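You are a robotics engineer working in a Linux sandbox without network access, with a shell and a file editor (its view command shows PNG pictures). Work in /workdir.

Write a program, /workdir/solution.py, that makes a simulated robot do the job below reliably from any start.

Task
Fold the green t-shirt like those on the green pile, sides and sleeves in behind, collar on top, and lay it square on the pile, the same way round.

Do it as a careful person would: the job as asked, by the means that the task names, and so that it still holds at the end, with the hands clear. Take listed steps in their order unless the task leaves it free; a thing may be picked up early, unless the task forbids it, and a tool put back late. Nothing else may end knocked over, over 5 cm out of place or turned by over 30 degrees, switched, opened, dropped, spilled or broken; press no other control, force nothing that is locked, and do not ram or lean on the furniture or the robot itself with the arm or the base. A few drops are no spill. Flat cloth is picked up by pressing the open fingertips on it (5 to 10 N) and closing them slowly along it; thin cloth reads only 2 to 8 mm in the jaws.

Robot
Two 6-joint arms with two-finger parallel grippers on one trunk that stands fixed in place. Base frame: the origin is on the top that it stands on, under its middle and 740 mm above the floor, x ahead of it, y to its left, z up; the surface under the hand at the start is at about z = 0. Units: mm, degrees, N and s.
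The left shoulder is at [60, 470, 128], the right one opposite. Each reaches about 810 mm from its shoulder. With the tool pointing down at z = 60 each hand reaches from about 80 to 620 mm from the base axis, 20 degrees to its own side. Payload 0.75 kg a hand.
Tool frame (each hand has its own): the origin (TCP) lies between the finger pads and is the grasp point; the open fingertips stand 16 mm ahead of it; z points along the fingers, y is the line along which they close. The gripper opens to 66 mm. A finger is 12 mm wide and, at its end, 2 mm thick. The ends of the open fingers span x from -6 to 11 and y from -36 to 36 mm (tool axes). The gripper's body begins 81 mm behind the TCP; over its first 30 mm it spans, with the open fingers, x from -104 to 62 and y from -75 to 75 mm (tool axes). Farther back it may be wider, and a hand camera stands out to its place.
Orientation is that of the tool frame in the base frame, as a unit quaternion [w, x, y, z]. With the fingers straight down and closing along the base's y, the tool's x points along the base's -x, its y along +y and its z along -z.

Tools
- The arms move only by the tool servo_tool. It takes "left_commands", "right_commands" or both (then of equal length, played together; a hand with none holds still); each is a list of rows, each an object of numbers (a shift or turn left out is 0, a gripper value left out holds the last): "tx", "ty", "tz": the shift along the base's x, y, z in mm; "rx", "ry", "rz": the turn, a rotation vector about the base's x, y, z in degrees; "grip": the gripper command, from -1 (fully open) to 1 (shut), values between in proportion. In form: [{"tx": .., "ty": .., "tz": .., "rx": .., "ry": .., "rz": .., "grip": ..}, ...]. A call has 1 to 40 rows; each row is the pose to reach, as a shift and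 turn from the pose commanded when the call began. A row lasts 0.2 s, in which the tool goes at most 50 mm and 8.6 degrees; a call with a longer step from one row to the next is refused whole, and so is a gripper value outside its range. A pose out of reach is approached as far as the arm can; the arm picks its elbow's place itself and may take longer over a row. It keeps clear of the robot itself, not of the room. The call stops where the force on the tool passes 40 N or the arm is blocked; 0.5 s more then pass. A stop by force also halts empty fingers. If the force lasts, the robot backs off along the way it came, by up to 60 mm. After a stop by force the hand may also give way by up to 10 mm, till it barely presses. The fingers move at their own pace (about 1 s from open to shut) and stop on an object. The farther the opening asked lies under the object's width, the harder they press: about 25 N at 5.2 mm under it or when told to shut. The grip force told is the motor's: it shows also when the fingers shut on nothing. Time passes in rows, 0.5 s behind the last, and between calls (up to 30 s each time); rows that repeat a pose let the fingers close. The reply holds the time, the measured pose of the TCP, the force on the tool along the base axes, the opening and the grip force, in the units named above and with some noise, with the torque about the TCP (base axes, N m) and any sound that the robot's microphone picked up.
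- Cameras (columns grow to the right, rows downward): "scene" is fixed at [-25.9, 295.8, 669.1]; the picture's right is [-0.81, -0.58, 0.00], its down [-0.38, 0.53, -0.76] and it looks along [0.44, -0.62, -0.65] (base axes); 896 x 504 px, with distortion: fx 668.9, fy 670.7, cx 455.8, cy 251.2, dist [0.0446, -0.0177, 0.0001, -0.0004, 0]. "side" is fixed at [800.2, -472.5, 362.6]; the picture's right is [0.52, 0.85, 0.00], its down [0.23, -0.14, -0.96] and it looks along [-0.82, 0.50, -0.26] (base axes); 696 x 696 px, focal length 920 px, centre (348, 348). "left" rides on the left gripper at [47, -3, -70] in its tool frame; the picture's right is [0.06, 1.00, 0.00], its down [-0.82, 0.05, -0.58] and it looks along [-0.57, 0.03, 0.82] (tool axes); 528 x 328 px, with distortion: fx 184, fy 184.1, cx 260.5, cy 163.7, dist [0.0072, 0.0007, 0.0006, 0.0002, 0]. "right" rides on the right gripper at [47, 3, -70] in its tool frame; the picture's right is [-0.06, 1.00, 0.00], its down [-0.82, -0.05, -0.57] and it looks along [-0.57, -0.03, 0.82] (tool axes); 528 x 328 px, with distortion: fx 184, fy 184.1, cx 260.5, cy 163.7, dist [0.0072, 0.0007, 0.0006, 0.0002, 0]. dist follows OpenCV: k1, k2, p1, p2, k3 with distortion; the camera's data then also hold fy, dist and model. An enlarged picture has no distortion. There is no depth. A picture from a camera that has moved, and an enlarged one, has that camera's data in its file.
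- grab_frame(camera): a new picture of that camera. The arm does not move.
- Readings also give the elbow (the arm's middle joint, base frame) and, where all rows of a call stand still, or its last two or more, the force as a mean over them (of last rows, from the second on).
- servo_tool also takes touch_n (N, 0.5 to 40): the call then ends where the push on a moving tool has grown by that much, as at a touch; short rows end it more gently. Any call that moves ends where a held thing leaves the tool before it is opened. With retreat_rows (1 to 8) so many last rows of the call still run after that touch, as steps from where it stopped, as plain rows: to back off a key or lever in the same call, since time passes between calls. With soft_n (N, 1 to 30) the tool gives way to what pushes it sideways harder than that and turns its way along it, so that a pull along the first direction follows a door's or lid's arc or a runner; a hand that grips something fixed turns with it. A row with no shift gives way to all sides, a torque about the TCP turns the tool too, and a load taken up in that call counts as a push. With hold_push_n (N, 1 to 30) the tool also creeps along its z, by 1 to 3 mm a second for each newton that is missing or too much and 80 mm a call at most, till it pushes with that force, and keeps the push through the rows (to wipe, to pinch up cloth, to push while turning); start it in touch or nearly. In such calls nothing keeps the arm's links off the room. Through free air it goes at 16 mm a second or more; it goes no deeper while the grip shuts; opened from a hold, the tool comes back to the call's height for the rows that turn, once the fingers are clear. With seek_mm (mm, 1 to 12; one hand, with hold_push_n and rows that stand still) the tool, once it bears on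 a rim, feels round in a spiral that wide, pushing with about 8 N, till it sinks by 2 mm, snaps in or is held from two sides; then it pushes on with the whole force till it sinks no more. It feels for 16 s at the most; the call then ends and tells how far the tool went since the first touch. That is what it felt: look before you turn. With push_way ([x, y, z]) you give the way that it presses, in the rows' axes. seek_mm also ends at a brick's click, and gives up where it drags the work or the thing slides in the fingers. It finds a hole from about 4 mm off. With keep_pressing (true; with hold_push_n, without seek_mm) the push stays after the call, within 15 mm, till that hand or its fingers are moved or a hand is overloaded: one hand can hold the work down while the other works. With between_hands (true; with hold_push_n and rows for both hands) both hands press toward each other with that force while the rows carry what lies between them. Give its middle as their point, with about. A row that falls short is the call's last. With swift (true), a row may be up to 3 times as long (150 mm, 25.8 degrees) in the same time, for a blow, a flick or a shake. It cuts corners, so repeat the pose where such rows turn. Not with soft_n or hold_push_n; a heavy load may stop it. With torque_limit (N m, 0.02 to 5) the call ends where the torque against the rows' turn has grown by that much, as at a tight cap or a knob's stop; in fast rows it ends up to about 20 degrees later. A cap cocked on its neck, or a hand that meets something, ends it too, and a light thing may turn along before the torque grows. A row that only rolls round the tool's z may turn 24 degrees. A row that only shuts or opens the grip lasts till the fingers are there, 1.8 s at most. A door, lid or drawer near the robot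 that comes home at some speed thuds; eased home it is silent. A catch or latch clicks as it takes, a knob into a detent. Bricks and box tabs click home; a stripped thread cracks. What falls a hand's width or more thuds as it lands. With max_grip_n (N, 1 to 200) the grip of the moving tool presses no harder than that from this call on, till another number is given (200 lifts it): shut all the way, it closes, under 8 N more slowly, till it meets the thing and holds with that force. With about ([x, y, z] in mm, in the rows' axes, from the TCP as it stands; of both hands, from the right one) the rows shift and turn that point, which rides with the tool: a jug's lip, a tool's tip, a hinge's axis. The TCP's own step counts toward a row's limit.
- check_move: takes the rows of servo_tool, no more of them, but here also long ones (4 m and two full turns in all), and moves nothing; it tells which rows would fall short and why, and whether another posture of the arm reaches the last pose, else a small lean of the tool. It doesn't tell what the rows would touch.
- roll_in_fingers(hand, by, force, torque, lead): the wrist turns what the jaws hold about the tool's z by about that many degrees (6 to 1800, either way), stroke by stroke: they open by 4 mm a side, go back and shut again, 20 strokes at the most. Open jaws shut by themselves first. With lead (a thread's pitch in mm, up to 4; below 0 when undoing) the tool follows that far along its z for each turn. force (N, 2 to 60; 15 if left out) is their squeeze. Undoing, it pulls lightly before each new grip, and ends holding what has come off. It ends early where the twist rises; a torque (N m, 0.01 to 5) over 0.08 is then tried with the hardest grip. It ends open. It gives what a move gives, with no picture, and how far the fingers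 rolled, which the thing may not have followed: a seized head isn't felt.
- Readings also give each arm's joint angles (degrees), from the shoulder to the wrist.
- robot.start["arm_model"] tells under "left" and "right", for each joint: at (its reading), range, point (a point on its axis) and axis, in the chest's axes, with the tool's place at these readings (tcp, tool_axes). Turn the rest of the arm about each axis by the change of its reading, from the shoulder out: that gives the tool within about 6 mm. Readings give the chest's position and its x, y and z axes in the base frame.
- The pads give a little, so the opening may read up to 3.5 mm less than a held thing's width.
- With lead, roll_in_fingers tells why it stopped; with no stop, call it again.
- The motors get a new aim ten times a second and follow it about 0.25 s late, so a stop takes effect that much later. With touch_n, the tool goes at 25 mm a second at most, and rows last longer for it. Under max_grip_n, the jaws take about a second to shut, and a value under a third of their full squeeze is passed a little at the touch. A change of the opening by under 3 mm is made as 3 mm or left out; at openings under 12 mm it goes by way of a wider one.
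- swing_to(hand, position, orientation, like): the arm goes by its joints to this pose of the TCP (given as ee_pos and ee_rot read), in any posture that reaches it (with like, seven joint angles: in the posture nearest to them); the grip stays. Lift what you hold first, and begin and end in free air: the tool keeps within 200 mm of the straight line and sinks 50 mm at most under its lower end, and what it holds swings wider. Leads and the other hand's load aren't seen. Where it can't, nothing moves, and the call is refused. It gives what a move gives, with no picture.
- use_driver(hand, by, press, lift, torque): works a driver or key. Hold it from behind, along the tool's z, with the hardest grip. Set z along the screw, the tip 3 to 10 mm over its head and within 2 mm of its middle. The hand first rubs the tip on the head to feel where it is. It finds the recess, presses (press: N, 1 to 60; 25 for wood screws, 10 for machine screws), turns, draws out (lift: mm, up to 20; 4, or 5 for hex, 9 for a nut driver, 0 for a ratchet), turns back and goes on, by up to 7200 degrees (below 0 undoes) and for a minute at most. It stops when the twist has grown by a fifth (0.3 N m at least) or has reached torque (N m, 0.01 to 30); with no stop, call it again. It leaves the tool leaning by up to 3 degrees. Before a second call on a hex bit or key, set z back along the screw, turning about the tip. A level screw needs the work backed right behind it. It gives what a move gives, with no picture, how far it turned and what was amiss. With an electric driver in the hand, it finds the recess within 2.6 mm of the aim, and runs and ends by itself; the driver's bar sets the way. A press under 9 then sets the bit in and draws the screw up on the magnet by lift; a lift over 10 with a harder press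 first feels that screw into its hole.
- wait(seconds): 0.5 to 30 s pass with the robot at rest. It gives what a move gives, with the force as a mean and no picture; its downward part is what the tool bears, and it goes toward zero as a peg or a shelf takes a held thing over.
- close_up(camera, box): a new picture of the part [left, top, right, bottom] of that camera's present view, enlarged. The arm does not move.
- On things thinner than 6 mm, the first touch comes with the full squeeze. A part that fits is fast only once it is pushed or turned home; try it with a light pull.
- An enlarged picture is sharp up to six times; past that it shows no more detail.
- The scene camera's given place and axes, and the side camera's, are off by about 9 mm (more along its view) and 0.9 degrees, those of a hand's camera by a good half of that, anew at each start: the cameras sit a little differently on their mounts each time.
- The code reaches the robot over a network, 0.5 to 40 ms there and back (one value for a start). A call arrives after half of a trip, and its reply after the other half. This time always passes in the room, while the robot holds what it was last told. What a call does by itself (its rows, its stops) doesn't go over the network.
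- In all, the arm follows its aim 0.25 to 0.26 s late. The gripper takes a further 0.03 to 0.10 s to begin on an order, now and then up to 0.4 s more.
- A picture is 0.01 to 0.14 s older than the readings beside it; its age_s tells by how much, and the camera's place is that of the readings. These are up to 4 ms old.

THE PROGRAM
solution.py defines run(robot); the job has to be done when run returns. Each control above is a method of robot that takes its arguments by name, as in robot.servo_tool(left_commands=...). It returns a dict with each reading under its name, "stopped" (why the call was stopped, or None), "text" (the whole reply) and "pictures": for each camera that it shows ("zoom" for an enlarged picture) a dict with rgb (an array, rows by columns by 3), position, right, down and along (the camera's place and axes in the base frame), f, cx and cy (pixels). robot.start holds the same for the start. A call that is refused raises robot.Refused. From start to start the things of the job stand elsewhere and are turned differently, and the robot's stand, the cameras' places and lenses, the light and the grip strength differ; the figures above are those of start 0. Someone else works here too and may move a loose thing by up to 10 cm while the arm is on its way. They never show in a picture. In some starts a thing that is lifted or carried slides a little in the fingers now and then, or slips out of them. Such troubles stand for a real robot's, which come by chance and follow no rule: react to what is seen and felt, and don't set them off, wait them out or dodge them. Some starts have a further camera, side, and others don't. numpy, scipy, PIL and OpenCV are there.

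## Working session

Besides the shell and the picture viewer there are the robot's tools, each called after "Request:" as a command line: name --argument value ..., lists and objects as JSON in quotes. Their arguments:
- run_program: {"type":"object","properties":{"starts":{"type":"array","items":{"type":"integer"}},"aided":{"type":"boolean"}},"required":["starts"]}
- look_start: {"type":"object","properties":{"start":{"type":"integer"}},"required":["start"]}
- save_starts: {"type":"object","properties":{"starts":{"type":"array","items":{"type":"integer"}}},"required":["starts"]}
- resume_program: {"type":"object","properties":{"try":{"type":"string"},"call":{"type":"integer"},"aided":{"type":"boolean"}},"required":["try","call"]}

Start 0 reads:
clock: 0.0
left_ee_pos: [349.7, 44.3, 202.4]
left_ee_rot: [-0.007, 0.003, 1.0, 0.01]
left_force: [0.7, -0.2, 0.9]
left_moment: [0.0, 0.01, 0.01]
left_width: 66.0
left_finger_force: 0.1
left_joint angles: [55.8, 37.1, 0.0, 39.3, 0.0, 105.0, 55.4]
left_elbow: [187.9, 280.9, 330.9]
right_ee_pos: [337.1, -355.2, 282.4]
right_ee_rot: [-0.008, -0.003, 1.0, -0.004]
right_force: [0.0, -1.2, 0.5]
right_moment: [0.01, 0.01, 0.01]
right_width: 66.0
right_finger_force: 0.1
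right_joint angles: [22.5, -9.9, 0.0, 90.6, 0.0, 100.3, 22.2]
right_elbow: [66.9, -466.9, 434.1]
chest position: [0.0, 0.0, 128.0]
chest axes: [[1.0, 0.0004, 0.0], [-0.0004, 1.0, 0.0], [0.0, 0.0, 1.0]]
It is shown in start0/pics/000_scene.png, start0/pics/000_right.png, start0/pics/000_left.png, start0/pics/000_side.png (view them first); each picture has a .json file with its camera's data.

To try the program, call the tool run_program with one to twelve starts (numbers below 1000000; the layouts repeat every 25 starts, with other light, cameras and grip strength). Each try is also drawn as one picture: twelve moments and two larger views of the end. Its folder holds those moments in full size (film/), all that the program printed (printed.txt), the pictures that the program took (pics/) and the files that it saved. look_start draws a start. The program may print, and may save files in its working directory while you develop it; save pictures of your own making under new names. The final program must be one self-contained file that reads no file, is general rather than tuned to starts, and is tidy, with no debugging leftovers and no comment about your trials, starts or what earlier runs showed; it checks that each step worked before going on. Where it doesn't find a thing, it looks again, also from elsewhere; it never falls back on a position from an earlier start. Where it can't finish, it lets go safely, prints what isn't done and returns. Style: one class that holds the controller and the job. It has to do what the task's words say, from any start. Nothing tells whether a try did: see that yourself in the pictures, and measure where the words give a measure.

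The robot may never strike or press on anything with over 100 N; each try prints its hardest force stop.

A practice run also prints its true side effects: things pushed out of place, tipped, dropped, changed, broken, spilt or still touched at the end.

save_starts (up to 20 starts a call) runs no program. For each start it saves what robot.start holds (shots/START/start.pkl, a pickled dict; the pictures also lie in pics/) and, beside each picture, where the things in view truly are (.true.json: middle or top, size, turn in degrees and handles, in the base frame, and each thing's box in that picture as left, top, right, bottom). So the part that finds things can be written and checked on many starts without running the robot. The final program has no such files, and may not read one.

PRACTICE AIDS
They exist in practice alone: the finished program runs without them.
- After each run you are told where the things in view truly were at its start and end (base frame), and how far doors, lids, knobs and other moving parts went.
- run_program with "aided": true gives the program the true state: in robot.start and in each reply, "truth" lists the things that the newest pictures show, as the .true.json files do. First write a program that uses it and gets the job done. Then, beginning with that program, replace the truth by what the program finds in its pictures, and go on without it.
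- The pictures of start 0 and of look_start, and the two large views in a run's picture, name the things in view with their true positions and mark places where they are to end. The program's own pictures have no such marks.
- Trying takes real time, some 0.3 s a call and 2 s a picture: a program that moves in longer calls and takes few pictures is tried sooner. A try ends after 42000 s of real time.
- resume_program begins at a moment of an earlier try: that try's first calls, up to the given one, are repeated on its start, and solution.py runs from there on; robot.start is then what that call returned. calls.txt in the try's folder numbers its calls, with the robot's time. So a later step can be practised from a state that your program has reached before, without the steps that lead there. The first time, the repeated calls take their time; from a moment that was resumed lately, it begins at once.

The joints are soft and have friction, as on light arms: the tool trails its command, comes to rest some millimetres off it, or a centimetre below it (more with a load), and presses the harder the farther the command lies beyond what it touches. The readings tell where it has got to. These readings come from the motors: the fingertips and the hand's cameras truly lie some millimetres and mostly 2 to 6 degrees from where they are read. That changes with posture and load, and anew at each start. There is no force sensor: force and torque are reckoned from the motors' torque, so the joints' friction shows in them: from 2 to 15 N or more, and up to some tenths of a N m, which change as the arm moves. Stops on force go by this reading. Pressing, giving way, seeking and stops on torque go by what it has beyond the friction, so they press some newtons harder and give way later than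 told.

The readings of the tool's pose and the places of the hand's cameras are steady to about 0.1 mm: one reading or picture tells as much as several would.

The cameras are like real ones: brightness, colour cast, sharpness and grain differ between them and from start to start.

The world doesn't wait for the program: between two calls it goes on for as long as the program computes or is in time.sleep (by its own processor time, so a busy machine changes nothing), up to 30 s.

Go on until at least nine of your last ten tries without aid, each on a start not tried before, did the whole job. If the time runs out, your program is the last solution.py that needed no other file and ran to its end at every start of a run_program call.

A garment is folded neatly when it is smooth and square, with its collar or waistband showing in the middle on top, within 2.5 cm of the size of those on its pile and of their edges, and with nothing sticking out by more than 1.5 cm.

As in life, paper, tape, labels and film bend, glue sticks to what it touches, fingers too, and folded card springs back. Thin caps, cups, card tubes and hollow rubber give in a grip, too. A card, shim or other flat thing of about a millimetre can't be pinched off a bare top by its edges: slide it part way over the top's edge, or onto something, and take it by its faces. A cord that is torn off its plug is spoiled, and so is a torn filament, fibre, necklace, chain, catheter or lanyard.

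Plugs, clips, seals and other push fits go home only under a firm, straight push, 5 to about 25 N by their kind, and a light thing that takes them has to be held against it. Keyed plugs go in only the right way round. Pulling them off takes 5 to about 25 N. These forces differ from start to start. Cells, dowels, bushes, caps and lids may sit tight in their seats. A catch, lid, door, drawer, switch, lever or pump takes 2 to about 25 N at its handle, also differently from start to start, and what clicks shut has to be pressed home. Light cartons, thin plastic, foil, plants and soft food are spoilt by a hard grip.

```bash
cd /workdir; ls -laR . | head -50; nproc; free -g; python3 -V; for f in start0/pics/*.json; do echo $f; cat $f; echo; done
```

```text
.:
total 16
drwxr-xr-x  4 agent agent 4096 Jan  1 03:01 .
drwxr-xr-x 22 root  root  4096 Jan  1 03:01 ..
drwxr-xr-x  2 agent agent 4096 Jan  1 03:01 pics
drwxr-xr-x  3 agent agent 4096 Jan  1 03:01 start0

./pics:
total 8
drwxr-xr-x 2 agent agent 4096 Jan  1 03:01 .
drwxr-xr-x 4 agent agent 4096 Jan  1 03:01 ..

./start0:
total 12
drwxr-xr-x 3 agent agent 4096 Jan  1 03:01 .
drwxr-xr-x 4 agent agent 4096 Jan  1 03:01 ..
drwxr-xr-x 2 agent agent 4096 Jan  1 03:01 pics

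./start0/pics:
total 1820
drwxr-xr-x 2 agent agent   4096 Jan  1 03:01 .
drwxr-xr-x 3 agent agent   4096 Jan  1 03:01 ..
-rw-r--r-- 1 agent agent    270 Jan  1  1970 000_left.json
-rw-r--r-- 1 agent agent 224455 Jan  1  1970 000_left.png
-rw-r--r-- 1 agent agent    274 Jan  1  1970 000_right.json
-rw-r--r-- 1 agent agent 219462 Jan  1  1970 000_right.png
-rw-r--r-- 1 agent agent    273 Jan  1  1970 000_scene.json
-rw-r--r-- 1 agent agent 703846 Jan  1  1970 000_scene.png
-rw-r--r-- 1 agent agent    195 Jan  1  1970 000_side.json
-rw-r--r-- 1 agent agent 684096 Jan  1  1970 000_side.png
2
               total        used        free      shared  buff/cache   available
Mem:               3           0           3           0           0           3
Swap:              0           0           0
Python 3.13.15
start0/pics/000_left.json
{"position": [303.5, 39.6, 273.0], "right": [-0.0535, 0.9984, 0.0199], "down": [0.8247, 0.0329, 0.5647], "along": [0.5631, 0.0467, -0.8251], "f": 184.0, "cx": 260.5, "cy": 163.7, "fy": 184.1, "dist": [0.0072, 0.0007, 0.0006, 0.0002, 0], "model": "radial", "age_s": 0.02}
start0/pics/000_right.json
{"position": [291.8, -351.9, 352.9], "right": [0.0549, 0.9985, -0.0076], "down": [0.8261, -0.0412, 0.562], "along": [0.5608, -0.0371, -0.8271], "f": 184.0, "cx": 260.5, "cy": 163.7, "fy": 184.1, "dist": [0.0072, 0.0007, 0.0006, 0.0002, 0], "model": "radial", "age_s": 0.022}
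start0/pics/000_scene.json
{"position": [-25.9, 295.8, 669.1], "right": [-0.8125, -0.583, 0.0], "down": [-0.3809, 0.5309, -0.757], "along": [0.4413, -0.6151, -0.6534], "f": 668.9, "cx": 455.8, "cy": 251.2, "fy": 670.7, "dist": [0.0446, -0.0177, 0.0001, -0.0004, 0], "model": "radial", "age_s": 0.068}
start0/pics/000_side.json
{"position": [800.2, -472.5, 362.6], "right": [0.5223, 0.8528, 0.0], "down": [0.2252, -0.1379, -0.9645], "along": [-0.8225, 0.5037, -0.2641], "f": 920.1, "cx": 348.0, "cy": 348.0, "age_s": 0.086}
```

View /workdir/start0/pics/000_scene.png

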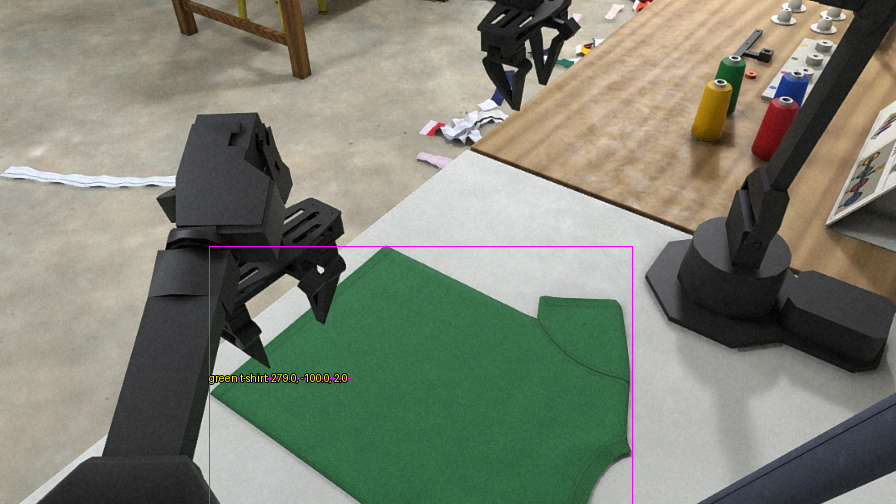

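View /workdir/start0/pics/000_side.png

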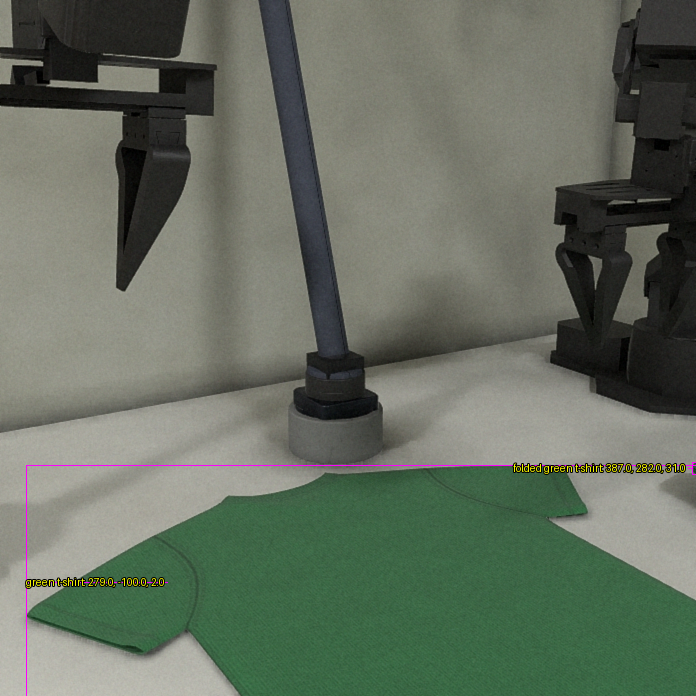

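View /workdir/start0/pics/000_left.png

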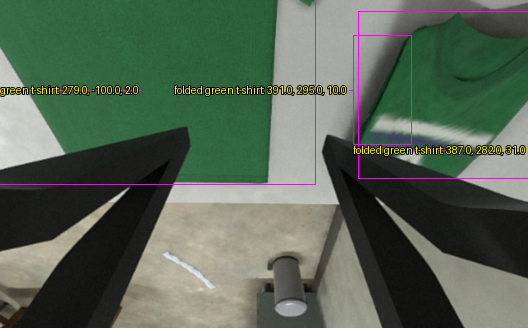

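View /workdir/start0/pics/000_right.png

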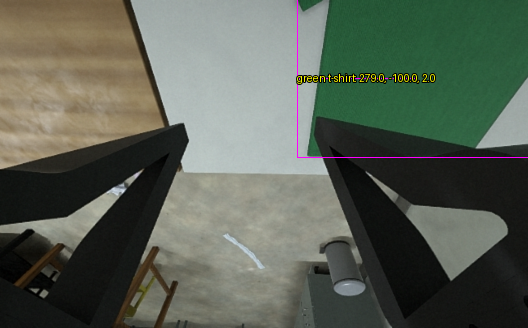

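Request:
save_starts --starts '[0,1,2,3,4,5,6,7,8,9,10,11,12]'

```text
shots/0: start.pkl, pics/000_scene.true.json, pics/000_right.true.json, pics/000_left.true.json, pics/000_side.true.json
shots/1: start.pkl, pics/000_scene.true.json, pics/000_right.true.json, pics/000_left.true.json, pics/000_side.true.json
shots/2: start.pkl, pics/000_scene.true.json, pics/000_right.true.json, pics/000_left.true.json, pics/000_side.true.json
shots/3: start.pkl, pics/000_scene.true.json, pics/000_right.true.json, pics/000_left.true.json, pics/000_side.true.json
shots/4: start.pkl, pics/000_scene.true.json, pics/000_right.true.json, pics/000_left.true.json, pics/000_side.true.json
shots/5: start.pkl, pics/000_scene.true.json, pics/000_right.true.json, pics/000_left.true.json, pics/000_side.true.json
shots/6: start.pkl, pics/000_scene.true.json, pics/000_right.true.json, pics/000_left.true.json, pics/000_side.true.json
shots/7: start.pkl, pics/000_scene.true.json, pics/000_right.true.json, pics/000_left.true.json, pics/000_side.true.json
shots/8: start.pkl, pics/000_scene.true.json, pics/000_right.true.json, pics/000_left.true.json, pics/000_side.true.json
shots/9: start.pkl, pics/000_scene.true.json, pics/000_right.true.json, pics/000_left.true.json, pics/000_side.true.json
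shots/10: start.pkl, pics/000_scene.true.json, pics/000_right.true.json, pics/000_left.true.json, pics/000_side.true.json
shots/11: start.pkl, pics/000_scene.true.json, pics/000_right.true.json, pics/000_left.true.json, pics/000_side.true.json
shots/12: start.pkl, pics/000_scene.true.json, pics/000_right.true.json, pics/000_left.true.json, pics/000_side.true.json
```

Request:
look_start --start 1

```text
clock: 0.0
left_ee_pos: [287.6, -1.8, 202.2]
left_ee_rot: [-0.005, 0.004, 1.0, 0.011]
left_force: [-0.2, -0.1, 0.5]
left_moment: [-0.01, 0.01, 0.0]
left_width: 66.0
left_finger_force: 0.0
left_joint angles: [64.2, 40.9, 0.0, 32.4, 0.0, 108.1, 63.8]
left_elbow: [164.9, 252.9, 316.2]
right_ee_pos: [315.2, -275.2, 276.9]
right_ee_rot: [-0.007, -0.002, 1.0, -0.006]
right_force: [0.3, 0.3, -0.2]
right_moment: [0.05, -0.02, -0.01]
right_width: 66.0
right_finger_force: 0.1
right_joint angles: [37.4, -6.0, 0.0, 87.5, 0.0, 99.6, 37.1]
right_elbow: [82.1, -453.1, 433.1]
chest position: [0.0, -0.0, 128.1]
chest axes: [[1.0, 0.0004, 0.0], [-0.0004, 1.0, 0.0], [0.0, 0.0, 1.0]]
pictures: runs/002_start1/pics/000_scene.png, runs/002_start1/pics/000_right.png, runs/002_start1/pics/000_left.png, runs/002_start1/pics/000_side.png
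```

```bash
cd /workdir; ls -R . | head -60
```

```text
.:
pics
runs
shots
start0

./pics:

./runs:
002_start1

./runs/002_start1:
pics

./runs/002_start1/pics:
000_left.json
000_left.png
000_right.json
000_right.png
000_scene.json
000_scene.png
000_side.json
000_side.png

./shots:
0
1
10
11
12
2
3
4
5
6
7
8
9

./shots/0:
pics
start.pkl

./shots/0/pics:
000_left.json
000_left.png
000_left.true.json
000_right.json
000_right.png
000_right.true.json
000_scene.json
000_scene.png
000_scene.true.json
000_side.json
000_side.png
000_side.true.json

./shots/1:
pics
start.pkl
```

Request:
save_starts --starts '[13,14,15,16,17,18,19,20,21,22,23,24]'

```text
shots/13: start.pkl, pics/000_scene.true.json, pics/000_right.true.json, pics/000_left.true.json, pics/000_side.true.json
shots/14: start.pkl, pics/000_scene.true.json, pics/000_right.true.json, pics/000_left.true.json, pics/000_side.true.json
shots/15: start.pkl, pics/000_scene.true.json, pics/000_right.true.json, pics/000_left.true.json, pics/000_side.true.json
shots/16: start.pkl, pics/000_scene.true.json, pics/000_right.true.json, pics/000_left.true.json, pics/000_side.true.json
shots/17: start.pkl, pics/000_scene.true.json, pics/000_right.true.json, pics/000_left.true.json, pics/000_side.true.json
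shots/18: start.pkl, pics/000_scene.true.json, pics/000_right.true.json, pics/000_left.true.json, pics/000_side.true.json
shots/19: start.pkl, pics/000_scene.true.json, pics/000_right.true.json, pics/000_left.true.json, pics/000_side.true.json
shots/20: start.pkl, pics/000_scene.true.json, pics/000_right.true.json, pics/000_left.true.json, pics/000_side.true.json
shots/21: start.pkl, pics/000_scene.true.json, pics/000_right.true.json, pics/000_left.true.json, pics/000_side.true.json
shots/22: start.pkl, pics/000_scene.true.json, pics/000_right.true.json, pics/000_left.true.json, pics/000_side.true.json
shots/23: start.pkl, pics/000_scene.true.json, pics/000_right.true.json, pics/000_left.true.json, pics/000_side.true.json
shots/24: start.pkl, pics/000_scene.true.json, pics/000_right.true.json, pics/000_left.true.json, pics/000_side.true.json
```

```bash
cd /workdir; cat shots/0/pics/*.true.json; python3 -c "
import pickle
d=pickle.load(open('shots/0/start.pkl','rb'))
for k,v in d.items():
    if k=='pictures':
        for c,p in v.items(): print(c,{a:(b.shape if hasattr(b,'shape') else b) for a,b in p.items()})
    else: print(k,repr(v))
"
```

```text
{"time_s": 0.0, "things": [{"name": "green t-shirt", "centre": [279.0, -100.0, 2.0], "corners": [[164.0, 153.0, 3.0], [164.0, -352.0, 3.0], [511.0, -266.0, 2.0], [510.0, 67.0, 2.0]], "top_z": 8.0, "own_corners": [[510.0, 67.0, 2.0], [511.0, -266.0, 2.0], [164.0, -352.0, 3.0], [164.0, 153.0, 3.0]], "lies_open": 1.0, "neck": [76.0, -100.0, 2.0], "box": [-10, -5, 315, 184]}, {"name": "folded green t-shirt", "centre": [387.0, 282.0, 31.0], "size": [189.0, 229.0, 21.0], "yaw": 80.0, "tilt": 0, "foot_top_z": [21.0, 42.0], "box": [358, 11, 531, 178]}, {"name": "folded green t-shirt", "centre": [391.0, 295.0, 10.0], "size": [189.0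, 229.0, 21.0], "yaw": 77.0, "tilt": 0, "foot_top_z": [-2.0, 22.0], "box": [353, 35, 411, 144]}]}{"time_s": 0.0, "things": [{"name": "green t-shirt", "centre": [279.0, -100.0, 2.0], "corners": [[164.0, 153.0, 3.0], [164.0, -352.0, 3.0], [511.0, -266.0, 2.0], [510.0, 67.0, 2.0]], "top_z": 8.0, "own_corners": [[510.0, 67.0, 2.0], [511.0, -266.0, 2.0], [164.0, -352.0, 3.0], [164.0, 153.0, 3.0]], "lies_open": 1.0, "neck": [76.0, -100.0, 2.0], "box": [297, -5, 532, 157]}, {"name": "folded green t-shirt", "centre": [387.0, 282.0, 31.0], "size": [189.0, 229.0, 21.0], "yaw": 80.0, "tilt": 0, "foot_top_z": [21.0, 42.0]}, {"name": "folded green t-shirt", "centre": [391.0, 295.0, 10.0], "size": [189.0, 229.0, 21.0], "yaw": 77.0, "tilt": 0, "foot_top_z": [-2.0, 22.0]}]}{"time_s": 0.0, "things": [{"name": "green t-shirt", "centre": [279.0, -100.0, 2.0], "corners": [[164.0, 153.0, 3.0], [164.0, -352.0, 3.0], [511.0, -266.0, 2.0], [510.0, 67.0, 2.0]], "top_z": 8.0, "own_corners": [[510.0, 67.0, 2.0], [511.0, -266.0, 2.0], [164.0, -352.0, 3.0], [164.0, 153.0, 3.0]], "lies_open": 1.0, "neck": [76.0, -100.0, 2.0], "box": [209, 246, 632, 508]}, {"name": "folded green t-shirt", "centre": [387.0, 282.0, 31.0], "size": [189.0, 229.0, 21.0], "yaw": 80.0, "tilt": 0, "foot_top_z": [21.0, 42.0]}, {"name": "folded green t-shirt", "centre": [391.0, 295.0, 10.0], "size": [189.0, 229.0, 21.0], "yaw": 77.0, "tilt": 0, "foot_top_z": [-2.0, 22.0]}]}{"time_s": 0.0, "things": [{"name": "green t-shirt", "centre": [279.0, -100.0, 2.0], "corners": [[164.0, 153.0, 3.0], [164.0, -352.0, 3.0], [511.0, -266.0, 2.0], [510.0, 67.0, 2.0]], "top_z": 8.0, "own_corners": [[510.0, 67.0, 2.0], [511.0, -266.0, 2.0], [164.0, -352.0, 3.0], [164.0, 153.0, 3.0]], "lies_open": 1.0, "neck": [76.0, -100.0, 2.0], "box": [26, 465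, 696, 696]}, {"name": "folded green t-shirt", "centre": [387.0, 282.0, 31.0], "size": [189.0, 229.0, 21.0], "yaw": 80.0, "tilt": 0, "foot_top_z": [21.0, 42.0], "box": [692, 462, 696, 474]}, {"name": "folded green t-shirt", "centre": [391.0, 295.0, 10.0], "size": [189.0, 229.0, 21.0], "yaw": 77.0, "tilt": 0, "foot_top_z": [-2.0, 22.0]}]}stopped None
text 'clock: 0.0\nleft_ee_pos: [349.7, 44.3, 202.4]\nleft_ee_rot: [-0.007, 0.003, 1.0, 0.01]\nleft_force: [0.7, -0.2, 0.9]\nleft_moment: [0.0, 0.01, 0.01]\nleft_width: 66.0\nleft_finger_force: 0.1\nleft_joint angles: [55.8, 37.1, 0.0, 39.3, 0.0, 105.0, 55.4]\nleft_elbow: [187.9, 280.9, 330.9]\nright_ee_pos: [337.1, -355.2, 282.4]\nright_ee_rot: [-0.008, -0.003, 1.0, -0.004]\nright_force: [0.0, -1.2, 0.5]\nright_moment: [0.01, 0.01, 0.01]\nright_width: 66.0\nright_finger_force: 0.1\nright_joint angles: [22.5, -9.9, 0.0, 90.6, 0.0, 100.3, 22.2]\nright_elbow: [66.9, -466.9, 434.1]\nchest position: [0.0, 0.0, 128.0]\nchest axes: [[1.0, 0.0004, 0.0], [-0.0004, 1.0, 0.0], [0.0, 0.0, 1.0]]'
clock 0.0
left_ee_pos [349.7, 44.3, 202.4]
left_ee_rot [-0.007, 0.003, 1.0, 0.01]
left_force [0.7, -0.2, 0.9]
left_moment [0.0, 0.01, 0.01]
left_width 66.0
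left_finger_force 0.1
left_joint angles [55.8, 37.1, 0.0, 39.3, 0.0, 105.0, 55.4]
left_elbow [187.9, 280.9, 330.9]
right_ee_pos [337.1, -355.2, 282.4]
right_ee_rot [-0.008, -0.003, 1.0, -0.004]
right_force [0.0, -1.2, 0.5]
right_moment [0.01, 0.01, 0.01]
right_width 66.0
right_finger_force 0.1
right_joint angles [22.5, -9.9, 0.0, 90.6, 0.0, 100.3, 22.2]
right_elbow [66.9, -466.9, 434.1]
chest position [0.0, 0.0, 128.0]
chest axes [[1.0, 0.0004, 0.0], [-0.0004, 1.0, 0.0], [0.0, 0.0, 1.0]]
scene {'position': (3,), 'right': (3,), 'down': (3,), 'along': (3,), 'f': 668.9, 'cx': 455.8, 'cy': 251.2, 'fy': 670.7, 'dist': (5,), 'model': 'radial', 'age_s': 0.068, 'rgb': (504, 896, 3)}
right {'position': (3,), 'right': (3,), 'down': (3,), 'along': (3,), 'f': 184.0, 'cx': 260.5, 'cy': 163.7, 'fy': 184.1, 'dist': (5,), 'model': 'radial', 'age_s': 0.022, 'rgb': (328, 528, 3)}
left {'position': (3,), 'right': (3,), 'down': (3,), 'along': (3,), 'f': 184.0, 'cx': 260.5, 'cy': 163.7, 'fy': 184.1, 'dist': (5,), 'model': 'radial', 'age_s': 0.02, 'rgb': (328, 528, 3)}
side {'position': (3,), 'right': (3,), 'down': (3,), 'along': (3,), 'f': 920.1, 'cx': 348.0, 'cy': 348.0, 'age_s': 0.086, 'rgb': (696, 696, 3)}
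arm_model {'left': {'at': [55.78, 37.08, 0.0, 39.26, 0.05, 105.02, 55.37], 'range': [[-175.0, 175.0], [-104.0, 70.0], [0.0, 0.0], [2.0, 178.0], [-175.0, 175.0], [-105.0, 126.0], [-175.0, 175.0]], 'point': [[60.0, 470.0, -48.0], [60.0, 470.0, 0.0], [60.0, 470.0, 0.0], [188.4, 281.2, 203.5], [297.7, 120.5, 250.7], [352.4, 40.1, 274.3], [350.9, 42.1, 169.6]], 'axis': [[0.0, 0.0, -1.0], [0.8269, 0.5624, 0.0], [0.0, 0.0, 0.0], [0.8269, 0.5624, 0.0], [-0.5465, 0.8035, -0.2362], [0.827, 0.5622, -0.0008], [0.014, -0.0192, 0.9997]], 'slides': [False, False, False, False, False, False, False], 'tcp': [349.7, 43.9, 74.6], 'tool_axes': [[-0.9999, 0.0064, 0.0133], [0.0066, 0.9998, 0.0191], [-0.0132, 0.0192, -0.9997]]}, 'right': {'at': [22.51, -9.87, 0.0, 90.61, 0.02, 100.31, 22.22], 'range': [[-175.0, 175.0], [-104.0, 70.0], [0.0, 0.0], [2.0, 178.0], [-175.0, 175.0], [-105.0, 126.0], [-175.0, 175.0]], 'point': [[60.0, -470.0, -48.0], [60.0, -470.0, 0.0], [60.0, -470.0, 0.0], [66.7, -467.2, 305.8], [249.1, -391.7, 338.0], [340.2, -353.9, 354.1], [338.4, -354.6, 249.3]], 'axis': [[0.0, 0.0, 1.0], [-0.3828, 0.9238, 0.0], [0.0, 0.0, 0.0], [-0.3828, 0.9238, 0.0], [0.9118, 0.3778, 0.1609], [-0.3829, 0.9238, 0.0004], [-0.0172, -0.0067, -0.9998]], 'slides': [False, False, False, False, False, False, False], 'tcp': [336.9, -355.2, 154.4], 'tool_axes': [[-0.9999, -0.0043, 0.0164], [-0.0044, 1.0, -0.0066], [-0.0164, -0.0067, -0.9998]]}}
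```

```bash
cd /workdir; mkdir -p tools view; cat > tools/overview.py <<'E'
import pickle, json, glob, numpy as np, cv2
for s in range(25):
    d=pickle.load(open(f'shots/{s}/start.pkl','rb'))
    t=json.load(open(f'shots/{s}/pics/000_scene.true.json'))
    print('==',s,list(d['pictures']),d['left_ee_pos'],d['right_ee_pos'],d['chest position'],d['chest axes'][0], d['pictures']['scene']['position'], d['arm_model']['left']['point'][1], d['arm_model']['right']['point'][1])
    for th in t['things']:
        th.pop('box',None); th.pop('corners',None)
        print('   ',th)
for cam in ['scene','left','right']:
  for part in range(2):
    ims=[]
    for s in range(part*12,part*12+12):
        d=pickle.load(open(f'shots/{s}/start.pkl','rb'))
        im=cv2.resize(d['pictures'][cam]['rgb'][...,::-1],(528,300)).copy()
        cv2.putText(im,str(s),(5,25),0,1,(0,0,255),2)
        ims.append(im)
    cv2.imwrite(f'view/ov_{cam}{part}.png',np.vstack([np.hstack(ims[i:i+3]) for i in range(0,12,3)]))
E
python3 tools/overview.py
```

```text
== 0 ['scene', 'right', 'left', 'side'] [349.7, 44.3, 202.4] [337.1, -355.2, 282.4] [0.0, 0.0, 128.0] [1.0, 0.0004, 0.0] [-25.9 295.8 669.1] [60.0, 470.0, 0.0] [60.0, -470.0, 0.0]
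    {'name': 'green t-shirt', 'centre': [279.0, -100.0, 2.0], 'top_z': 8.0, 'own_corners': [[510.0, 67.0, 2.0], [511.0, -266.0, 2.0], [164.0, -352.0, 3.0], [164.0, 153.0, 3.0]], 'lies_open': 1.0, 'neck': [76.0, -100.0, 2.0]}
    {'name': 'folded green t-shirt', 'centre': [387.0, 282.0, 31.0], 'size': [189.0, 229.0, 21.0], 'yaw': 80.0, 'tilt': 0, 'foot_top_z': [21.0, 42.0]}
    {'name': 'folded green t-shirt', 'centre': [391.0, 295.0, 10.0], 'size': [189.0, 229.0, 21.0], 'yaw': 77.0, 'tilt': 0, 'foot_top_z': [-2.0, 22.0]}
== 1 ['scene', 'right', 'left', 'side'] [287.6, -1.8, 202.2] [315.2, -275.2, 276.9] [0.0, -0.0, 128.1] [1.0, 0.0004, 0.0] [ 562.8 -323.1  677.7] [60.0, 470.0, 0.0] [60.0, -470.0, 0.0]
    {'name': 'green t-shirt', 'centre': [279.0, -100.0, 2.0], 'top_z': 8.0, 'own_corners': [[510.0, 67.0, 2.0], [511.0, -266.0, 2.0], [164.0, -352.0, 3.0], [164.0, 153.0, 3.0]], 'lies_open': 1.0, 'neck': [76.0, -100.0, 2.0]}
    {'name': 'folded green t-shirt', 'centre': [374.0, 284.0, 31.0], 'size': [189.0, 229.0, 21.0], 'yaw': 107.0, 'tilt': 0, 'foot_top_z': [21.0, 42.0]}
    {'name': 'folded green t-shirt', 'centre': [372.0, 287.0, 10.0], 'size': [189.0, 229.0, 21.0], 'yaw': 104.0, 'tilt': 0, 'foot_top_z': [-2.0, 22.0]}
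== 2 ['scene', 'right', 'left', 'side'] [287.0, 4.0, 202.8] [380.7, -318.0, 260.4] [-0.1, -0.1, 128.0] [1.0, 0.0, 0.0] [ 624.1 -258.2  712.5] [60.0, 470.0, 0.0] [60.0, -470.0, 0.0]
    {'name': 'green t-shirt', 'centre': [279.0, -100.0, 2.0], 'top_z': 8.0, 'own_corners': [[510.0, 67.0, 2.0], [510.0, -266.0, 2.0], [164.0, -352.0, 3.0], [164.0, 152.0, 3.0]], 'lies_open': 1.0, 'neck': [76.0, -100.0, 2.0]}
    {'name': 'folded green t-shirt', 'centre': [247.0, 269.0, 31.0], 'size': [189.0, 229.0, 21.0], 'yaw': 85.0, 'tilt': 0, 'foot_top_z': [21.0, 42.0]}
    {'name': 'folded green t-shirt', 'centre': [249.0, 282.0, 10.0], 'size': [189.0, 229.0, 21.0], 'yaw': 83.0, 'tilt': 0, 'foot_top_z': [-2.0, 22.0]}
== 3 ['scene', 'right', 'left', 'side'] [350.3, 35.0, 202.0] [339.0, -306.9, 238.0] [0.1, 0.1, 127.8] [1.0, 0.0004, 0.0] [750.3 -39.5 541.8] [60.0, 470.0, 0.0] [60.0, -470.0, 0.0]
    {'name': 'green t-shirt', 'centre': [279.0, -100.0, 2.0], 'top_z': 8.0, 'own_corners': [[510.0, 67.0, 2.0], [511.0, -266.0, 2.0], [164.0, -352.0, 3.0], [164.0, 153.0, 3.0]], 'lies_open': 1.0, 'neck': [76.0, -100.0, 2.0]}
    {'name': 'folded green t-shirt', 'centre': [350.0, 247.0, 31.0], 'size': [189.0, 229.0, 21.0], 'yaw': 94.0, 'tilt': 0, 'foot_top_z': [21.0, 42.0]}
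    {'name': 'folded green t-shirt', 'centre': [348.0, 253.0, 10.0], 'size': [189.0, 229.0, 21.0], 'yaw': 92.0, 'tilt': 0, 'foot_top_z': [-2.0, 22.0]}
== 4 ['scene', 'right', 'left', 'side'] [286.9, 14.3, 203.2] [370.0, -401.0, 259.8] [0.0, 0.2, 128.2] [1.0, 0.0, 0.0] [ 754.6 -210.7  641.8] [60.0, 470.0, 0.0] [60.0, -470.0, 0.0]
    {'name': 'green t-shirt', 'centre': [279.0, -100.0, 2.0], 'top_z': 8.0, 'own_corners': [[510.0, 67.0, 2.0], [510.0, -266.0, 2.0], [164.0, -352.0, 3.0], [164.0, 152.0, 3.0]], 'lies_open': 1.0, 'neck': [76.0, -100.0, 2.0]}
    {'name': 'folded green t-shirt', 'centre': [359.0, 368.0, 31.0], 'size': [189.0, 229.0, 21.0], 'yaw': 90.0, 'tilt': 0, 'foot_top_z': [21.0, 42.0]}
    {'name': 'folded green t-shirt', 'centre': [360.0, 377.0, 10.0], 'size': [189.0, 229.0, 21.0], 'yaw': 88.0, 'tilt': 0, 'foot_top_z': [-2.0, 22.0]}
== 5 ['scene', 'right', 'left', 'side'] [287.0, 2.2, 202.9] [380.8, -380.4, 274.3] [-0.1, 0.1, 127.9] [1.0, 0.0, 0.0] [ 657.8 -503.7  634.6] [60.0, 470.0, 0.0] [60.0, -470.0, 0.0]
    {'name': 'green t-shirt', 'centre': [279.0, -100.0, 2.0], 'top_z': 8.0, 'own_corners': [[510.0, 67.0, 2.0], [510.0, -266.0, 2.0], [164.0, -352.0, 3.0], [164.0, 152.0, 3.0]], 'lies_open': 1.0, 'neck': [76.0, -100.0, 2.0]}
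    {'name': 'folded green t-shirt', 'centre': [359.0, 378.0, 31.0], 'size': [189.0, 229.0, 21.0], 'yaw': 93.0, 'tilt': 0, 'foot_top_z': [21.0, 42.0]}
    {'name': 'folded green t-shirt', 'centre': [358.0, 385.0, 10.0], 'size': [189.0, 229.0, 21.0], 'yaw': 91.0, 'tilt': 0, 'foot_top_z': [-2.0, 22.0]}
== 6 ['scene', 'right', 'left', 'side'] [350.4, 28.9, 202.4] [346.1, -355.7, 312.7] [-0.1, -0.1, 128.0] [1.0, 0.0004, 0.0] [ 744.4 -422.6  559.3] [60.0, 470.0, 0.0] [60.0, -470.0, 0.0]
    {'name': 'green t-shirt', 'centre': [279.0, -100.0, 2.0], 'top_z': 8.0, 'own_corners': [[510.0, 67.0, 2.0], [511.0, -266.0, 2.0], [164.0, -352.0, 3.0], [164.0, 153.0, 3.0]], 'lies_open': 1.0, 'neck': [76.0, -100.0, 2.0]}
    {'name': 'folded green t-shirt', 'centre': [317.0, 309.0, 31.0], 'size': [189.0, 229.0, 21.0], 'yaw': 115.0, 'tilt': 0, 'foot_top_z': [21.0, 42.0]}
    {'name': 'folded green t-shirt', 'centre': [315.0, 319.0, 10.0], 'size': [189.0, 229.0, 21.0], 'yaw': 113.0, 'tilt': 0, 'foot_top_z': [-2.0, 22.0]}
== 7 ['scene', 'right', 'left', 'side'] [287.1, 6.7, 202.7] [353.1, -309.9, 266.0] [0.1, -0.0, 128.0] [1.0, 0.0, 0.0] [620.1 -84.5 705. ] [60.0, 470.0, 0.0] [60.0, -470.0, 0.0]
    {'name': 'green t-shirt', 'centre': [279.0, -100.0, 2.0], 'top_z': 8.0, 'own_corners': [[510.0, 67.0, 2.0], [510.0, -266.0, 2.0], [164.0, -352.0, 3.0], [164.0, 152.0, 3.0]], 'lies_open': 1.0, 'neck': [76.0, -100.0, 2.0]}
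    {'name': 'folded green t-shirt', 'centre': [357.0, 386.0, 31.0], 'size': [189.0, 229.0, 21.0], 'yaw': 81.0, 'tilt': 0, 'foot_top_z': [21.0, 42.0]}
    {'name': 'folded green t-shirt', 'centre': [360.0, 399.0, 10.0], 'size': [189.0, 229.0, 21.0], 'yaw': 79.0, 'tilt': 0, 'foot_top_z': [-2.0, 22.0]}
== 8 ['scene', 'right', 'left', 'side'] [286.8, -3.4, 202.6] [425.6, -399.9, 232.8] [0.1, 0.1, 128.0] [1.0, 0.0, 0.0] [500.3 300.9 634.1] [60.0, 470.0, 0.0] [60.0, -470.0, 0.0]
    {'name': 'green t-shirt', 'centre': [279.0, -100.0, 2.0], 'top_z': 8.0, 'own_corners': [[510.0, 67.0, 2.0], [510.0, -266.0, 2.0], [164.0, -352.0, 3.0], [164.0, 152.0, 3.0]], 'lies_open': 1.0, 'neck': [76.0, -100.0, 2.0]}
    {'name': 'folded green t-shirt', 'centre': [349.0, 352.0, 31.0], 'size': [189.0, 229.0, 21.0], 'yaw': 113.0, 'tilt': 0, 'foot_top_z': [21.0, 42.0]}
    {'name': 'folded green t-shirt', 'centre': [346.0, 361.0, 10.0], 'size': [189.0, 229.0, 21.0], 'yaw': 111.0, 'tilt': 0, 'foot_top_z': [-2.0, 22.0]}
== 9 ['scene', 'right', 'left', 'side'] [349.1, 48.6, 202.5] [332.4, -253.4, 273.7] [-0.0, 0.0, 128.0] [1.0, 0.0, 0.0] [-119.8 -438.2  651.2] [60.0, 470.0, 0.0] [60.0, -470.0, 0.0]
    {'name': 'green t-shirt', 'centre': [279.0, -100.0, 2.0], 'top_z': 8.0, 'own_corners': [[510.0, 67.0, 2.0], [510.0, -266.0, 2.0], [164.0, -352.0, 3.0], [164.0, 152.0, 3.0]], 'lies_open': 1.0, 'neck': [76.0, -100.0, 2.0]}
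    {'name': 'folded green t-shirt', 'centre': [271.0, 291.0, 31.0], 'size': [189.0, 229.0, 21.0], 'yaw': 74.0, 'tilt': 0, 'foot_top_z': [21.0, 42.0]}
    {'name': 'folded green t-shirt', 'centre': [276.0, 298.0, 10.0], 'size': [189.0, 229.0, 21.0], 'yaw': 71.0, 'tilt': 0, 'foot_top_z': [-2.0, 22.0]}
== 10 ['scene', 'right', 'left', 'side'] [287.7, -1.4, 202.6] [334.8, -330.4, 242.3] [0.2, 0.0, 128.0] [1.0, 0.0, 0.0] [ 714.3 -465.1  510.1] [60.0, 470.0, 0.0] [60.0, -470.0, 0.0]
    {'name': 'green t-shirt', 'centre': [279.0, -100.0, 2.0], 'top_z': 8.0, 'own_corners': [[510.0, 67.0, 2.0], [510.0, -266.0, 2.0], [164.0, -352.0, 3.0], [164.0, 152.0, 3.0]], 'lies_open': 1.0, 'neck': [76.0, -100.0, 2.0]}
    {'name': 'folded green t-shirt', 'centre': [384.0, 286.0, 31.0], 'size': [189.0, 229.0, 21.0], 'yaw': 98.0, 'tilt': 0, 'foot_top_z': [21.0, 42.0]}
    {'name': 'folded green t-shirt', 'centre': [382.0, 289.0, 10.0], 'size': [189.0, 229.0, 21.0], 'yaw': 96.0, 'tilt': 0, 'foot_top_z': [-2.0, 22.0]}
== 11 ['scene', 'right', 'left', 'side'] [347.8, 53.7, 202.5] [307.2, -284.1, 323.8] [0.1, 0.2, 127.9] [1.0, 0.0, 0.0] [604.8 140.5 669.9] [60.0, 470.0, 0.0] [60.0, -470.0, 0.0]
    {'name': 'green t-shirt', 'centre': [279.0, -100.0, 2.0], 'top_z': 8.0, 'own_corners': [[510.0, 67.0, 2.0], [510.0, -266.0, 2.0], [164.0, -352.0, 3.0], [164.0, 152.0, 3.0]], 'lies_open': 1.0, 'neck': [76.0, -100.0, 2.0]}
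    {'name': 'folded green t-shirt', 'centre': [305.0, 344.0, 31.0], 'size': [189.0, 229.0, 21.0], 'yaw': 92.0, 'tilt': 0, 'foot_top_z': [21.0, 42.0]}
    {'name': 'folded green t-shirt', 'centre': [306.0, 352.0, 10.0], 'size': [189.0, 229.0, 21.0], 'yaw': 90.0, 'tilt': 0, 'foot_top_z': [-2.0, 22.0]}
== 12 ['scene', 'right', 'left', 'side'] [287.2, -8.3, 202.3] [311.7, -341.6, 252.4] [0.0, -0.1, 127.9] [1.0, 0.0004, 0.0] [ 62.5 207.2 722.9] [60.0, 470.0, 0.0] [60.0, -470.0, 0.0]
    {'name': 'green t-shirt', 'centre': [279.0, -100.0, 2.0], 'top_z': 8.0, 'own_corners': [[510.0, 67.0, 2.0], [511.0, -266.0, 2.0], [164.0, -352.0, 3.0], [164.0, 153.0, 3.0]], 'lies_open': 1.0, 'neck': [76.0, -100.0, 2.0]}
    {'name': 'folded green t-shirt', 'centre': [388.0, 244.0, 31.0], 'size': [189.0, 229.0, 21.0], 'yaw': 103.0, 'tilt': 0, 'foot_top_z': [21.0, 42.0]}
    {'name': 'folded green t-shirt', 'centre': [386.0, 246.0, 10.0], 'size': [189.0, 229.0, 21.0], 'yaw': 100.0, 'tilt': 0, 'foot_top_z': [-2.0, 22.0]}
== 13 ['scene', 'right', 'left', 'side'] [287.0, -6.9, 202.1] [316.4, -330.4, 268.6] [-0.2, 0.0, 128.1] [1.0, 0.0, 0.0] [ -3.7 342.  575.6] [60.0, 470.0, 0.0] [60.0, -470.0, 0.0]
    {'name': 'green t-shirt', 'centre': [279.0, -100.0, 2.0], 'top_z': 8.0, 'own_corners': [[510.0, 67.0, 2.0], [510.0, -266.0, 2.0], [164.0, -352.0, 3.0], [164.0, 152.0, 3.0]], 'lies_open': 1.0, 'neck': [76.0, -100.0, 2.0]}
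    {'name': 'folded green t-shirt', 'centre': [296.0, 381.0, 31.0], 'size': [189.0, 229.0, 21.0], 'yaw': 72.0, 'tilt': 0, 'foot_top_z': [21.0, 42.0]}
    {'name': 'folded green t-shirt', 'centre': [301.0, 388.0, 10.0], 'size': [189.0, 229.0, 21.0], 'yaw': 70.0, 'tilt': 0, 'foot_top_z': [-2.0, 22.0]}
== 14 ['scene', 'right', 'left', 'side'] [350.2, 32.2, 202.4] [324.4, -264.7, 261.8] [-0.0, 0.1, 127.9] [1.0, 0.0004, 0.0] [ 79.3 285.9 682.6] [60.0, 470.0, 0.0] [60.0, -470.0, 0.0]
    {'name': 'green t-shirt', 'centre': [279.0, -100.0, 2.0], 'top_z': 8.0, 'own_corners': [[510.0, 67.0, 2.0], [511.0, -266.0, 2.0], [164.0, -352.0, 3.0], [164.0, 153.0, 3.0]], 'lies_open': 1.0, 'neck': [76.0, -100.0, 2.0]}
    {'name': 'folded green t-shirt', 'centre': [314.0, 266.0, 31.0], 'size': [189.0, 229.0, 21.0], 'yaw': 88.0, 'tilt': 0, 'foot_top_z': [21.0, 42.0]}
    {'name': 'folded green t-shirt', 'centre': [315.0, 277.0, 10.0], 'size': [189.0, 229.0, 21.0], 'yaw': 85.0, 'tilt': 0, 'foot_top_z': [-2.0, 22.0]}
== 15 ['scene', 'right', 'left', 'side'] [349.9, 39.8, 202.7] [306.4, -285.2, 321.6] [0.2, 0.1, 128.0] [1.0, 0.0, 0.0] [ 611.6 -413.3  631.7] [60.0, 470.0, 0.0] [60.0, -470.0, 0.0]
    {'name': 'green t-shirt', 'centre': [279.0, -100.0, 2.0], 'top_z': 8.0, 'own_corners': [[510.0, 67.0, 2.0], [510.0, -266.0, 2.0], [164.0, -352.0, 3.0], [164.0, 152.0, 3.0]], 'lies_open': 1.0, 'neck': [76.0, -100.0, 2.0]}
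    {'name': 'folded green t-shirt', 'centre': [287.0, 329.0, 31.0], 'size': [189.0, 229.0, 21.0], 'yaw': 74.0, 'tilt': 0, 'foot_top_z': [21.0, 42.0]}
    {'name': 'folded green t-shirt', 'centre': [292.0, 337.0, 10.0], 'size': [189.0, 229.0, 21.0], 'yaw': 72.0, 'tilt': 0, 'foot_top_z': [-2.0, 22.0]}
== 16 ['scene', 'right', 'left', 'side'] [348.6, 45.4, 202.4] [383.7, -422.2, 277.4] [-0.1, 0.1, 128.0] [1.0, 0.0, 0.0] [ 17.3 235.6 750.4] [60.0, 470.0, 0.0] [60.0, -470.0, 0.0]
    {'name': 'green t-shirt', 'centre': [279.0, -100.0, 2.0], 'top_z': 8.0, 'own_corners': [[510.0, 67.0, 2.0], [510.0, -266.0, 2.0], [164.0, -352.0, 3.0], [164.0, 152.0, 3.0]], 'lies_open': 1.0, 'neck': [76.0, -100.0, 2.0]}
    {'name': 'folded green t-shirt', 'centre': [376.0, 331.0, 31.0], 'size': [189.0, 229.0, 21.0], 'yaw': 108.0, 'tilt': 0, 'foot_top_z': [21.0, 42.0]}
    {'name': 'folded green t-shirt', 'centre': [374.0, 336.0, 10.0], 'size': [189.0, 229.0, 21.0], 'yaw': 106.0, 'tilt': 0, 'foot_top_z': [-2.0, 22.0]}
== 17 ['scene', 'right', 'left', 'side'] [346.9, 57.8, 202.8] [358.3, -397.4, 227.0] [0.1, -0.2, 128.0] [1.0, 0.0, 0.0] [ 779.1 -279.3  589.7] [60.0, 470.0, 0.0] [60.0, -470.0, 0.0]
    {'name': 'green t-shirt', 'centre': [279.0, -100.0, 2.0], 'top_z': 8.0, 'own_corners': [[510.0, 67.0, 2.0], [510.0, -266.0, 2.0], [164.0, -352.0, 3.0], [164.0, 152.0, 3.0]], 'lies_open': 1.0, 'neck': [76.0, -100.0, 2.0]}
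    {'name': 'folded green t-shirt', 'centre': [360.0, 307.0, 31.0], 'size': [189.0, 229.0, 21.0], 'yaw': 96.0, 'tilt': 0, 'foot_top_z': [21.0, 42.0]}
    {'name': 'folded green t-shirt', 'centre': [358.0, 311.0, 10.0], 'size': [189.0, 229.0, 21.0], 'yaw': 93.0, 'tilt': 0, 'foot_top_z': [-2.0, 22.0]}
== 18 ['scene', 'right', 'left', 'side'] [286.7, -1.8, 201.9] [352.3, -291.8, 255.1] [0.1, 0.0, 128.0] [1.0, 0.0004, 0.0] [ 656.3 -125.3  671.8] [60.0, 470.0, 0.0] [60.0, -470.0, 0.0]
    {'name': 'green t-shirt', 'centre': [279.0, -100.0, 2.0], 'top_z': 8.0, 'own_corners': [[510.0, 67.0, 2.0], [511.0, -266.0, 2.0], [164.0, -352.0, 3.0], [164.0, 153.0, 3.0]], 'lies_open': 1.0, 'neck': [76.0, -100.0, 2.0]}
    {'name': 'folded green t-shirt', 'centre': [400.0, 289.0, 31.0], 'size': [189.0, 229.0, 21.0], 'yaw': 96.0, 'tilt': 0, 'foot_top_z': [21.0, 42.0]}
    {'name': 'folded green t-shirt', 'centre': [397.0, 294.0, 10.0], 'size': [189.0, 229.0, 21.0], 'yaw': 94.0, 'tilt': 0, 'foot_top_z': [-2.0, 22.0]}
== 19 ['scene', 'right', 'left', 'side'] [351.3, 23.4, 202.6] [273.7, -225.4, 306.4] [-0.0, 0.1, 128.0] [1.0, 0.0, 0.0] [ 23.4 309.8 645.8] [60.0, 470.0, 0.0] [60.0, -470.0, 0.0]
    {'name': 'green t-shirt', 'centre': [279.0, -100.0, 2.0], 'top_z': 8.0, 'own_corners': [[510.0, 67.0, 2.0], [510.0, -266.0, 2.0], [164.0, -352.0, 3.0], [164.0, 152.0, 3.0]], 'lies_open': 1.0, 'neck': [76.0, -100.0, 2.0]}
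    {'name': 'folded green t-shirt', 'centre': [350.0, 352.0, 31.0], 'size': [189.0, 229.0, 21.0], 'yaw': 58.0, 'tilt': 0, 'foot_top_z': [21.0, 42.0]}
    {'name': 'folded green t-shirt', 'centre': [357.0, 354.0, 10.0], 'size': [189.0, 229.0, 21.0], 'yaw': 55.0, 'tilt': 0, 'foot_top_z': [-2.0, 22.0]}
== 20 ['scene', 'right', 'left', 'side'] [347.6, 54.5, 202.7] [314.1, -276.2, 326.8] [-0.1, -0.1, 127.9] [1.0, 0.0, 0.0] [ 676.6 -294.9  642.2] [60.0, 470.0, 0.0] [60.0, -470.0, 0.0]
    {'name': 'green t-shirt', 'centre': [279.0, -100.0, 2.0], 'top_z': 8.0, 'own_corners': [[510.0, 67.0, 2.0], [510.0, -266.0, 2.0], [164.0, -352.0, 3.0], [164.0, 152.0, 3.0]], 'lies_open': 1.0, 'neck': [76.0, -100.0, 2.0]}
    {'name': 'folded green t-shirt', 'centre': [320.0, 260.0, 31.0], 'size': [189.0, 229.0, 21.0], 'yaw': 87.0, 'tilt': 0, 'foot_top_z': [21.0, 42.0]}
    {'name': 'folded green t-shirt', 'centre': [322.0, 271.0, 10.0], 'size': [189.0, 229.0, 21.0], 'yaw': 84.0, 'tilt': 0, 'foot_top_z': [-2.0, 22.0]}
== 21 ['scene', 'right', 'left', 'side'] [348.3, 48.8, 202.8] [340.9, -353.2, 238.6] [0.0, 0.1, 128.0] [1.0, 0.0, 0.0] [ 724.6 -255.6  610.9] [60.0, 470.0, 0.0] [60.0, -470.0, 0.0]
    {'name': 'green t-shirt', 'centre': [279.0, -100.0, 2.0], 'top_z': 8.0, 'own_corners': [[510.0, 67.0, 2.0], [510.0, -266.0, 2.0], [164.0, -352.0, 3.0], [164.0, 152.0, 3.0]], 'lies_open': 1.0, 'neck': [76.0, -100.0, 2.0]}
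    {'name': 'folded green t-shirt', 'centre': [261.0, 280.0, 31.0], 'size': [189.0, 229.0, 21.0], 'yaw': 80.0, 'tilt': 0, 'foot_top_z': [21.0, 42.0]}
    {'name': 'folded green t-shirt', 'centre': [265.0, 292.0, 10.0], 'size': [189.0, 229.0, 21.0], 'yaw': 77.0, 'tilt': 0, 'foot_top_z': [-2.0, 22.0]}
== 22 ['scene', 'right', 'left', 'side'] [287.3, 0.4, 202.2] [395.4, -436.1, 227.2] [0.2, 0.0, 128.1] [1.0, 0.0, 0.0] [ 76.5 222.8 740.3] [60.0, 470.0, 0.0] [60.0, -470.0, 0.0]
    {'name': 'green t-shirt', 'centre': [279.0, -100.0, 2.0], 'top_z': 8.0, 'own_corners': [[510.0, 67.0, 2.0], [510.0, -266.0, 2.0], [164.0, -352.0, 3.0], [164.0, 152.0, 3.0]], 'lies_open': 1.0, 'neck': [76.0, -100.0, 2.0]}
    {'name': 'folded green t-shirt', 'centre': [338.0, 300.0, 31.0], 'size': [189.0, 229.0, 21.0], 'yaw': 92.0, 'tilt': 0, 'foot_top_z': [21.0, 42.0]}
    {'name': 'folded green t-shirt', 'centre': [338.0, 307.0, 10.0], 'size': [189.0, 229.0, 21.0], 'yaw': 90.0, 'tilt': 0, 'foot_top_z': [-2.0, 22.0]}
== 23 ['scene', 'right', 'left', 'side'] [350.6, 25.0, 202.3] [425.0, -426.7, 236.0] [0.1, 0.0, 128.0] [1.0, 0.0, 0.0] [ 650.6 -132.9  772. ] [60.0, 470.0, 0.0] [60.0, -470.0, 0.0]
    {'name': 'green t-shirt', 'centre': [279.0, -100.0, 2.0], 'top_z': 8.0, 'own_corners': [[510.0, 67.0, 2.0], [510.0, -266.0, 2.0], [164.0, -352.0, 3.0], [164.0, 152.0, 3.0]], 'lies_open': 1.0, 'neck': [76.0, -100.0, 2.0]}
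    {'name': 'folded green t-shirt', 'centre': [325.0, 319.0, 31.0], 'size': [189.0, 229.0, 21.0], 'yaw': 75.0, 'tilt': 0, 'foot_top_z': [21.0, 42.0]}
    {'name': 'folded green t-shirt', 'centre': [329.0, 327.0, 10.0], 'size': [189.0, 229.0, 21.0], 'yaw': 72.0, 'tilt': 0, 'foot_top_z': [-2.0, 22.0]}
== 24 ['scene', 'right', 'left', 'side'] [287.1, 15.7, 202.8] [311.0, -280.0, 303.4] [0.2, 0.0, 127.9] [1.0, 0.0, 0.0] [ 704.4 -195.1  600.6] [60.0, 470.0, 0.0] [60.0, -470.0, 0.0]
    {'name': 'green t-shirt', 'centre': [279.0, -100.0, 2.0], 'top_z': 8.0, 'own_corners': [[510.0, 67.0, 2.0], [510.0, -266.0, 2.0], [164.0, -352.0, 3.0], [164.0, 152.0, 3.0]], 'lies_open': 1.0, 'neck': [76.0, -100.0, 2.0]}
    {'name': 'folded green t-shirt', 'centre': [381.0, 242.0, 31.0], 'size': [189.0, 229.0, 21.0], 'yaw': 80.0, 'tilt': 0, 'foot_top_z': [21.0, 42.0]}
    {'name': 'folded green t-shirt', 'centre': [385.0, 255.0, 10.0], 'size': [189.0, 229.0, 21.0], 'yaw': 78.0, 'tilt': 0, 'foot_top_z': [-2.0, 22.0]}
```

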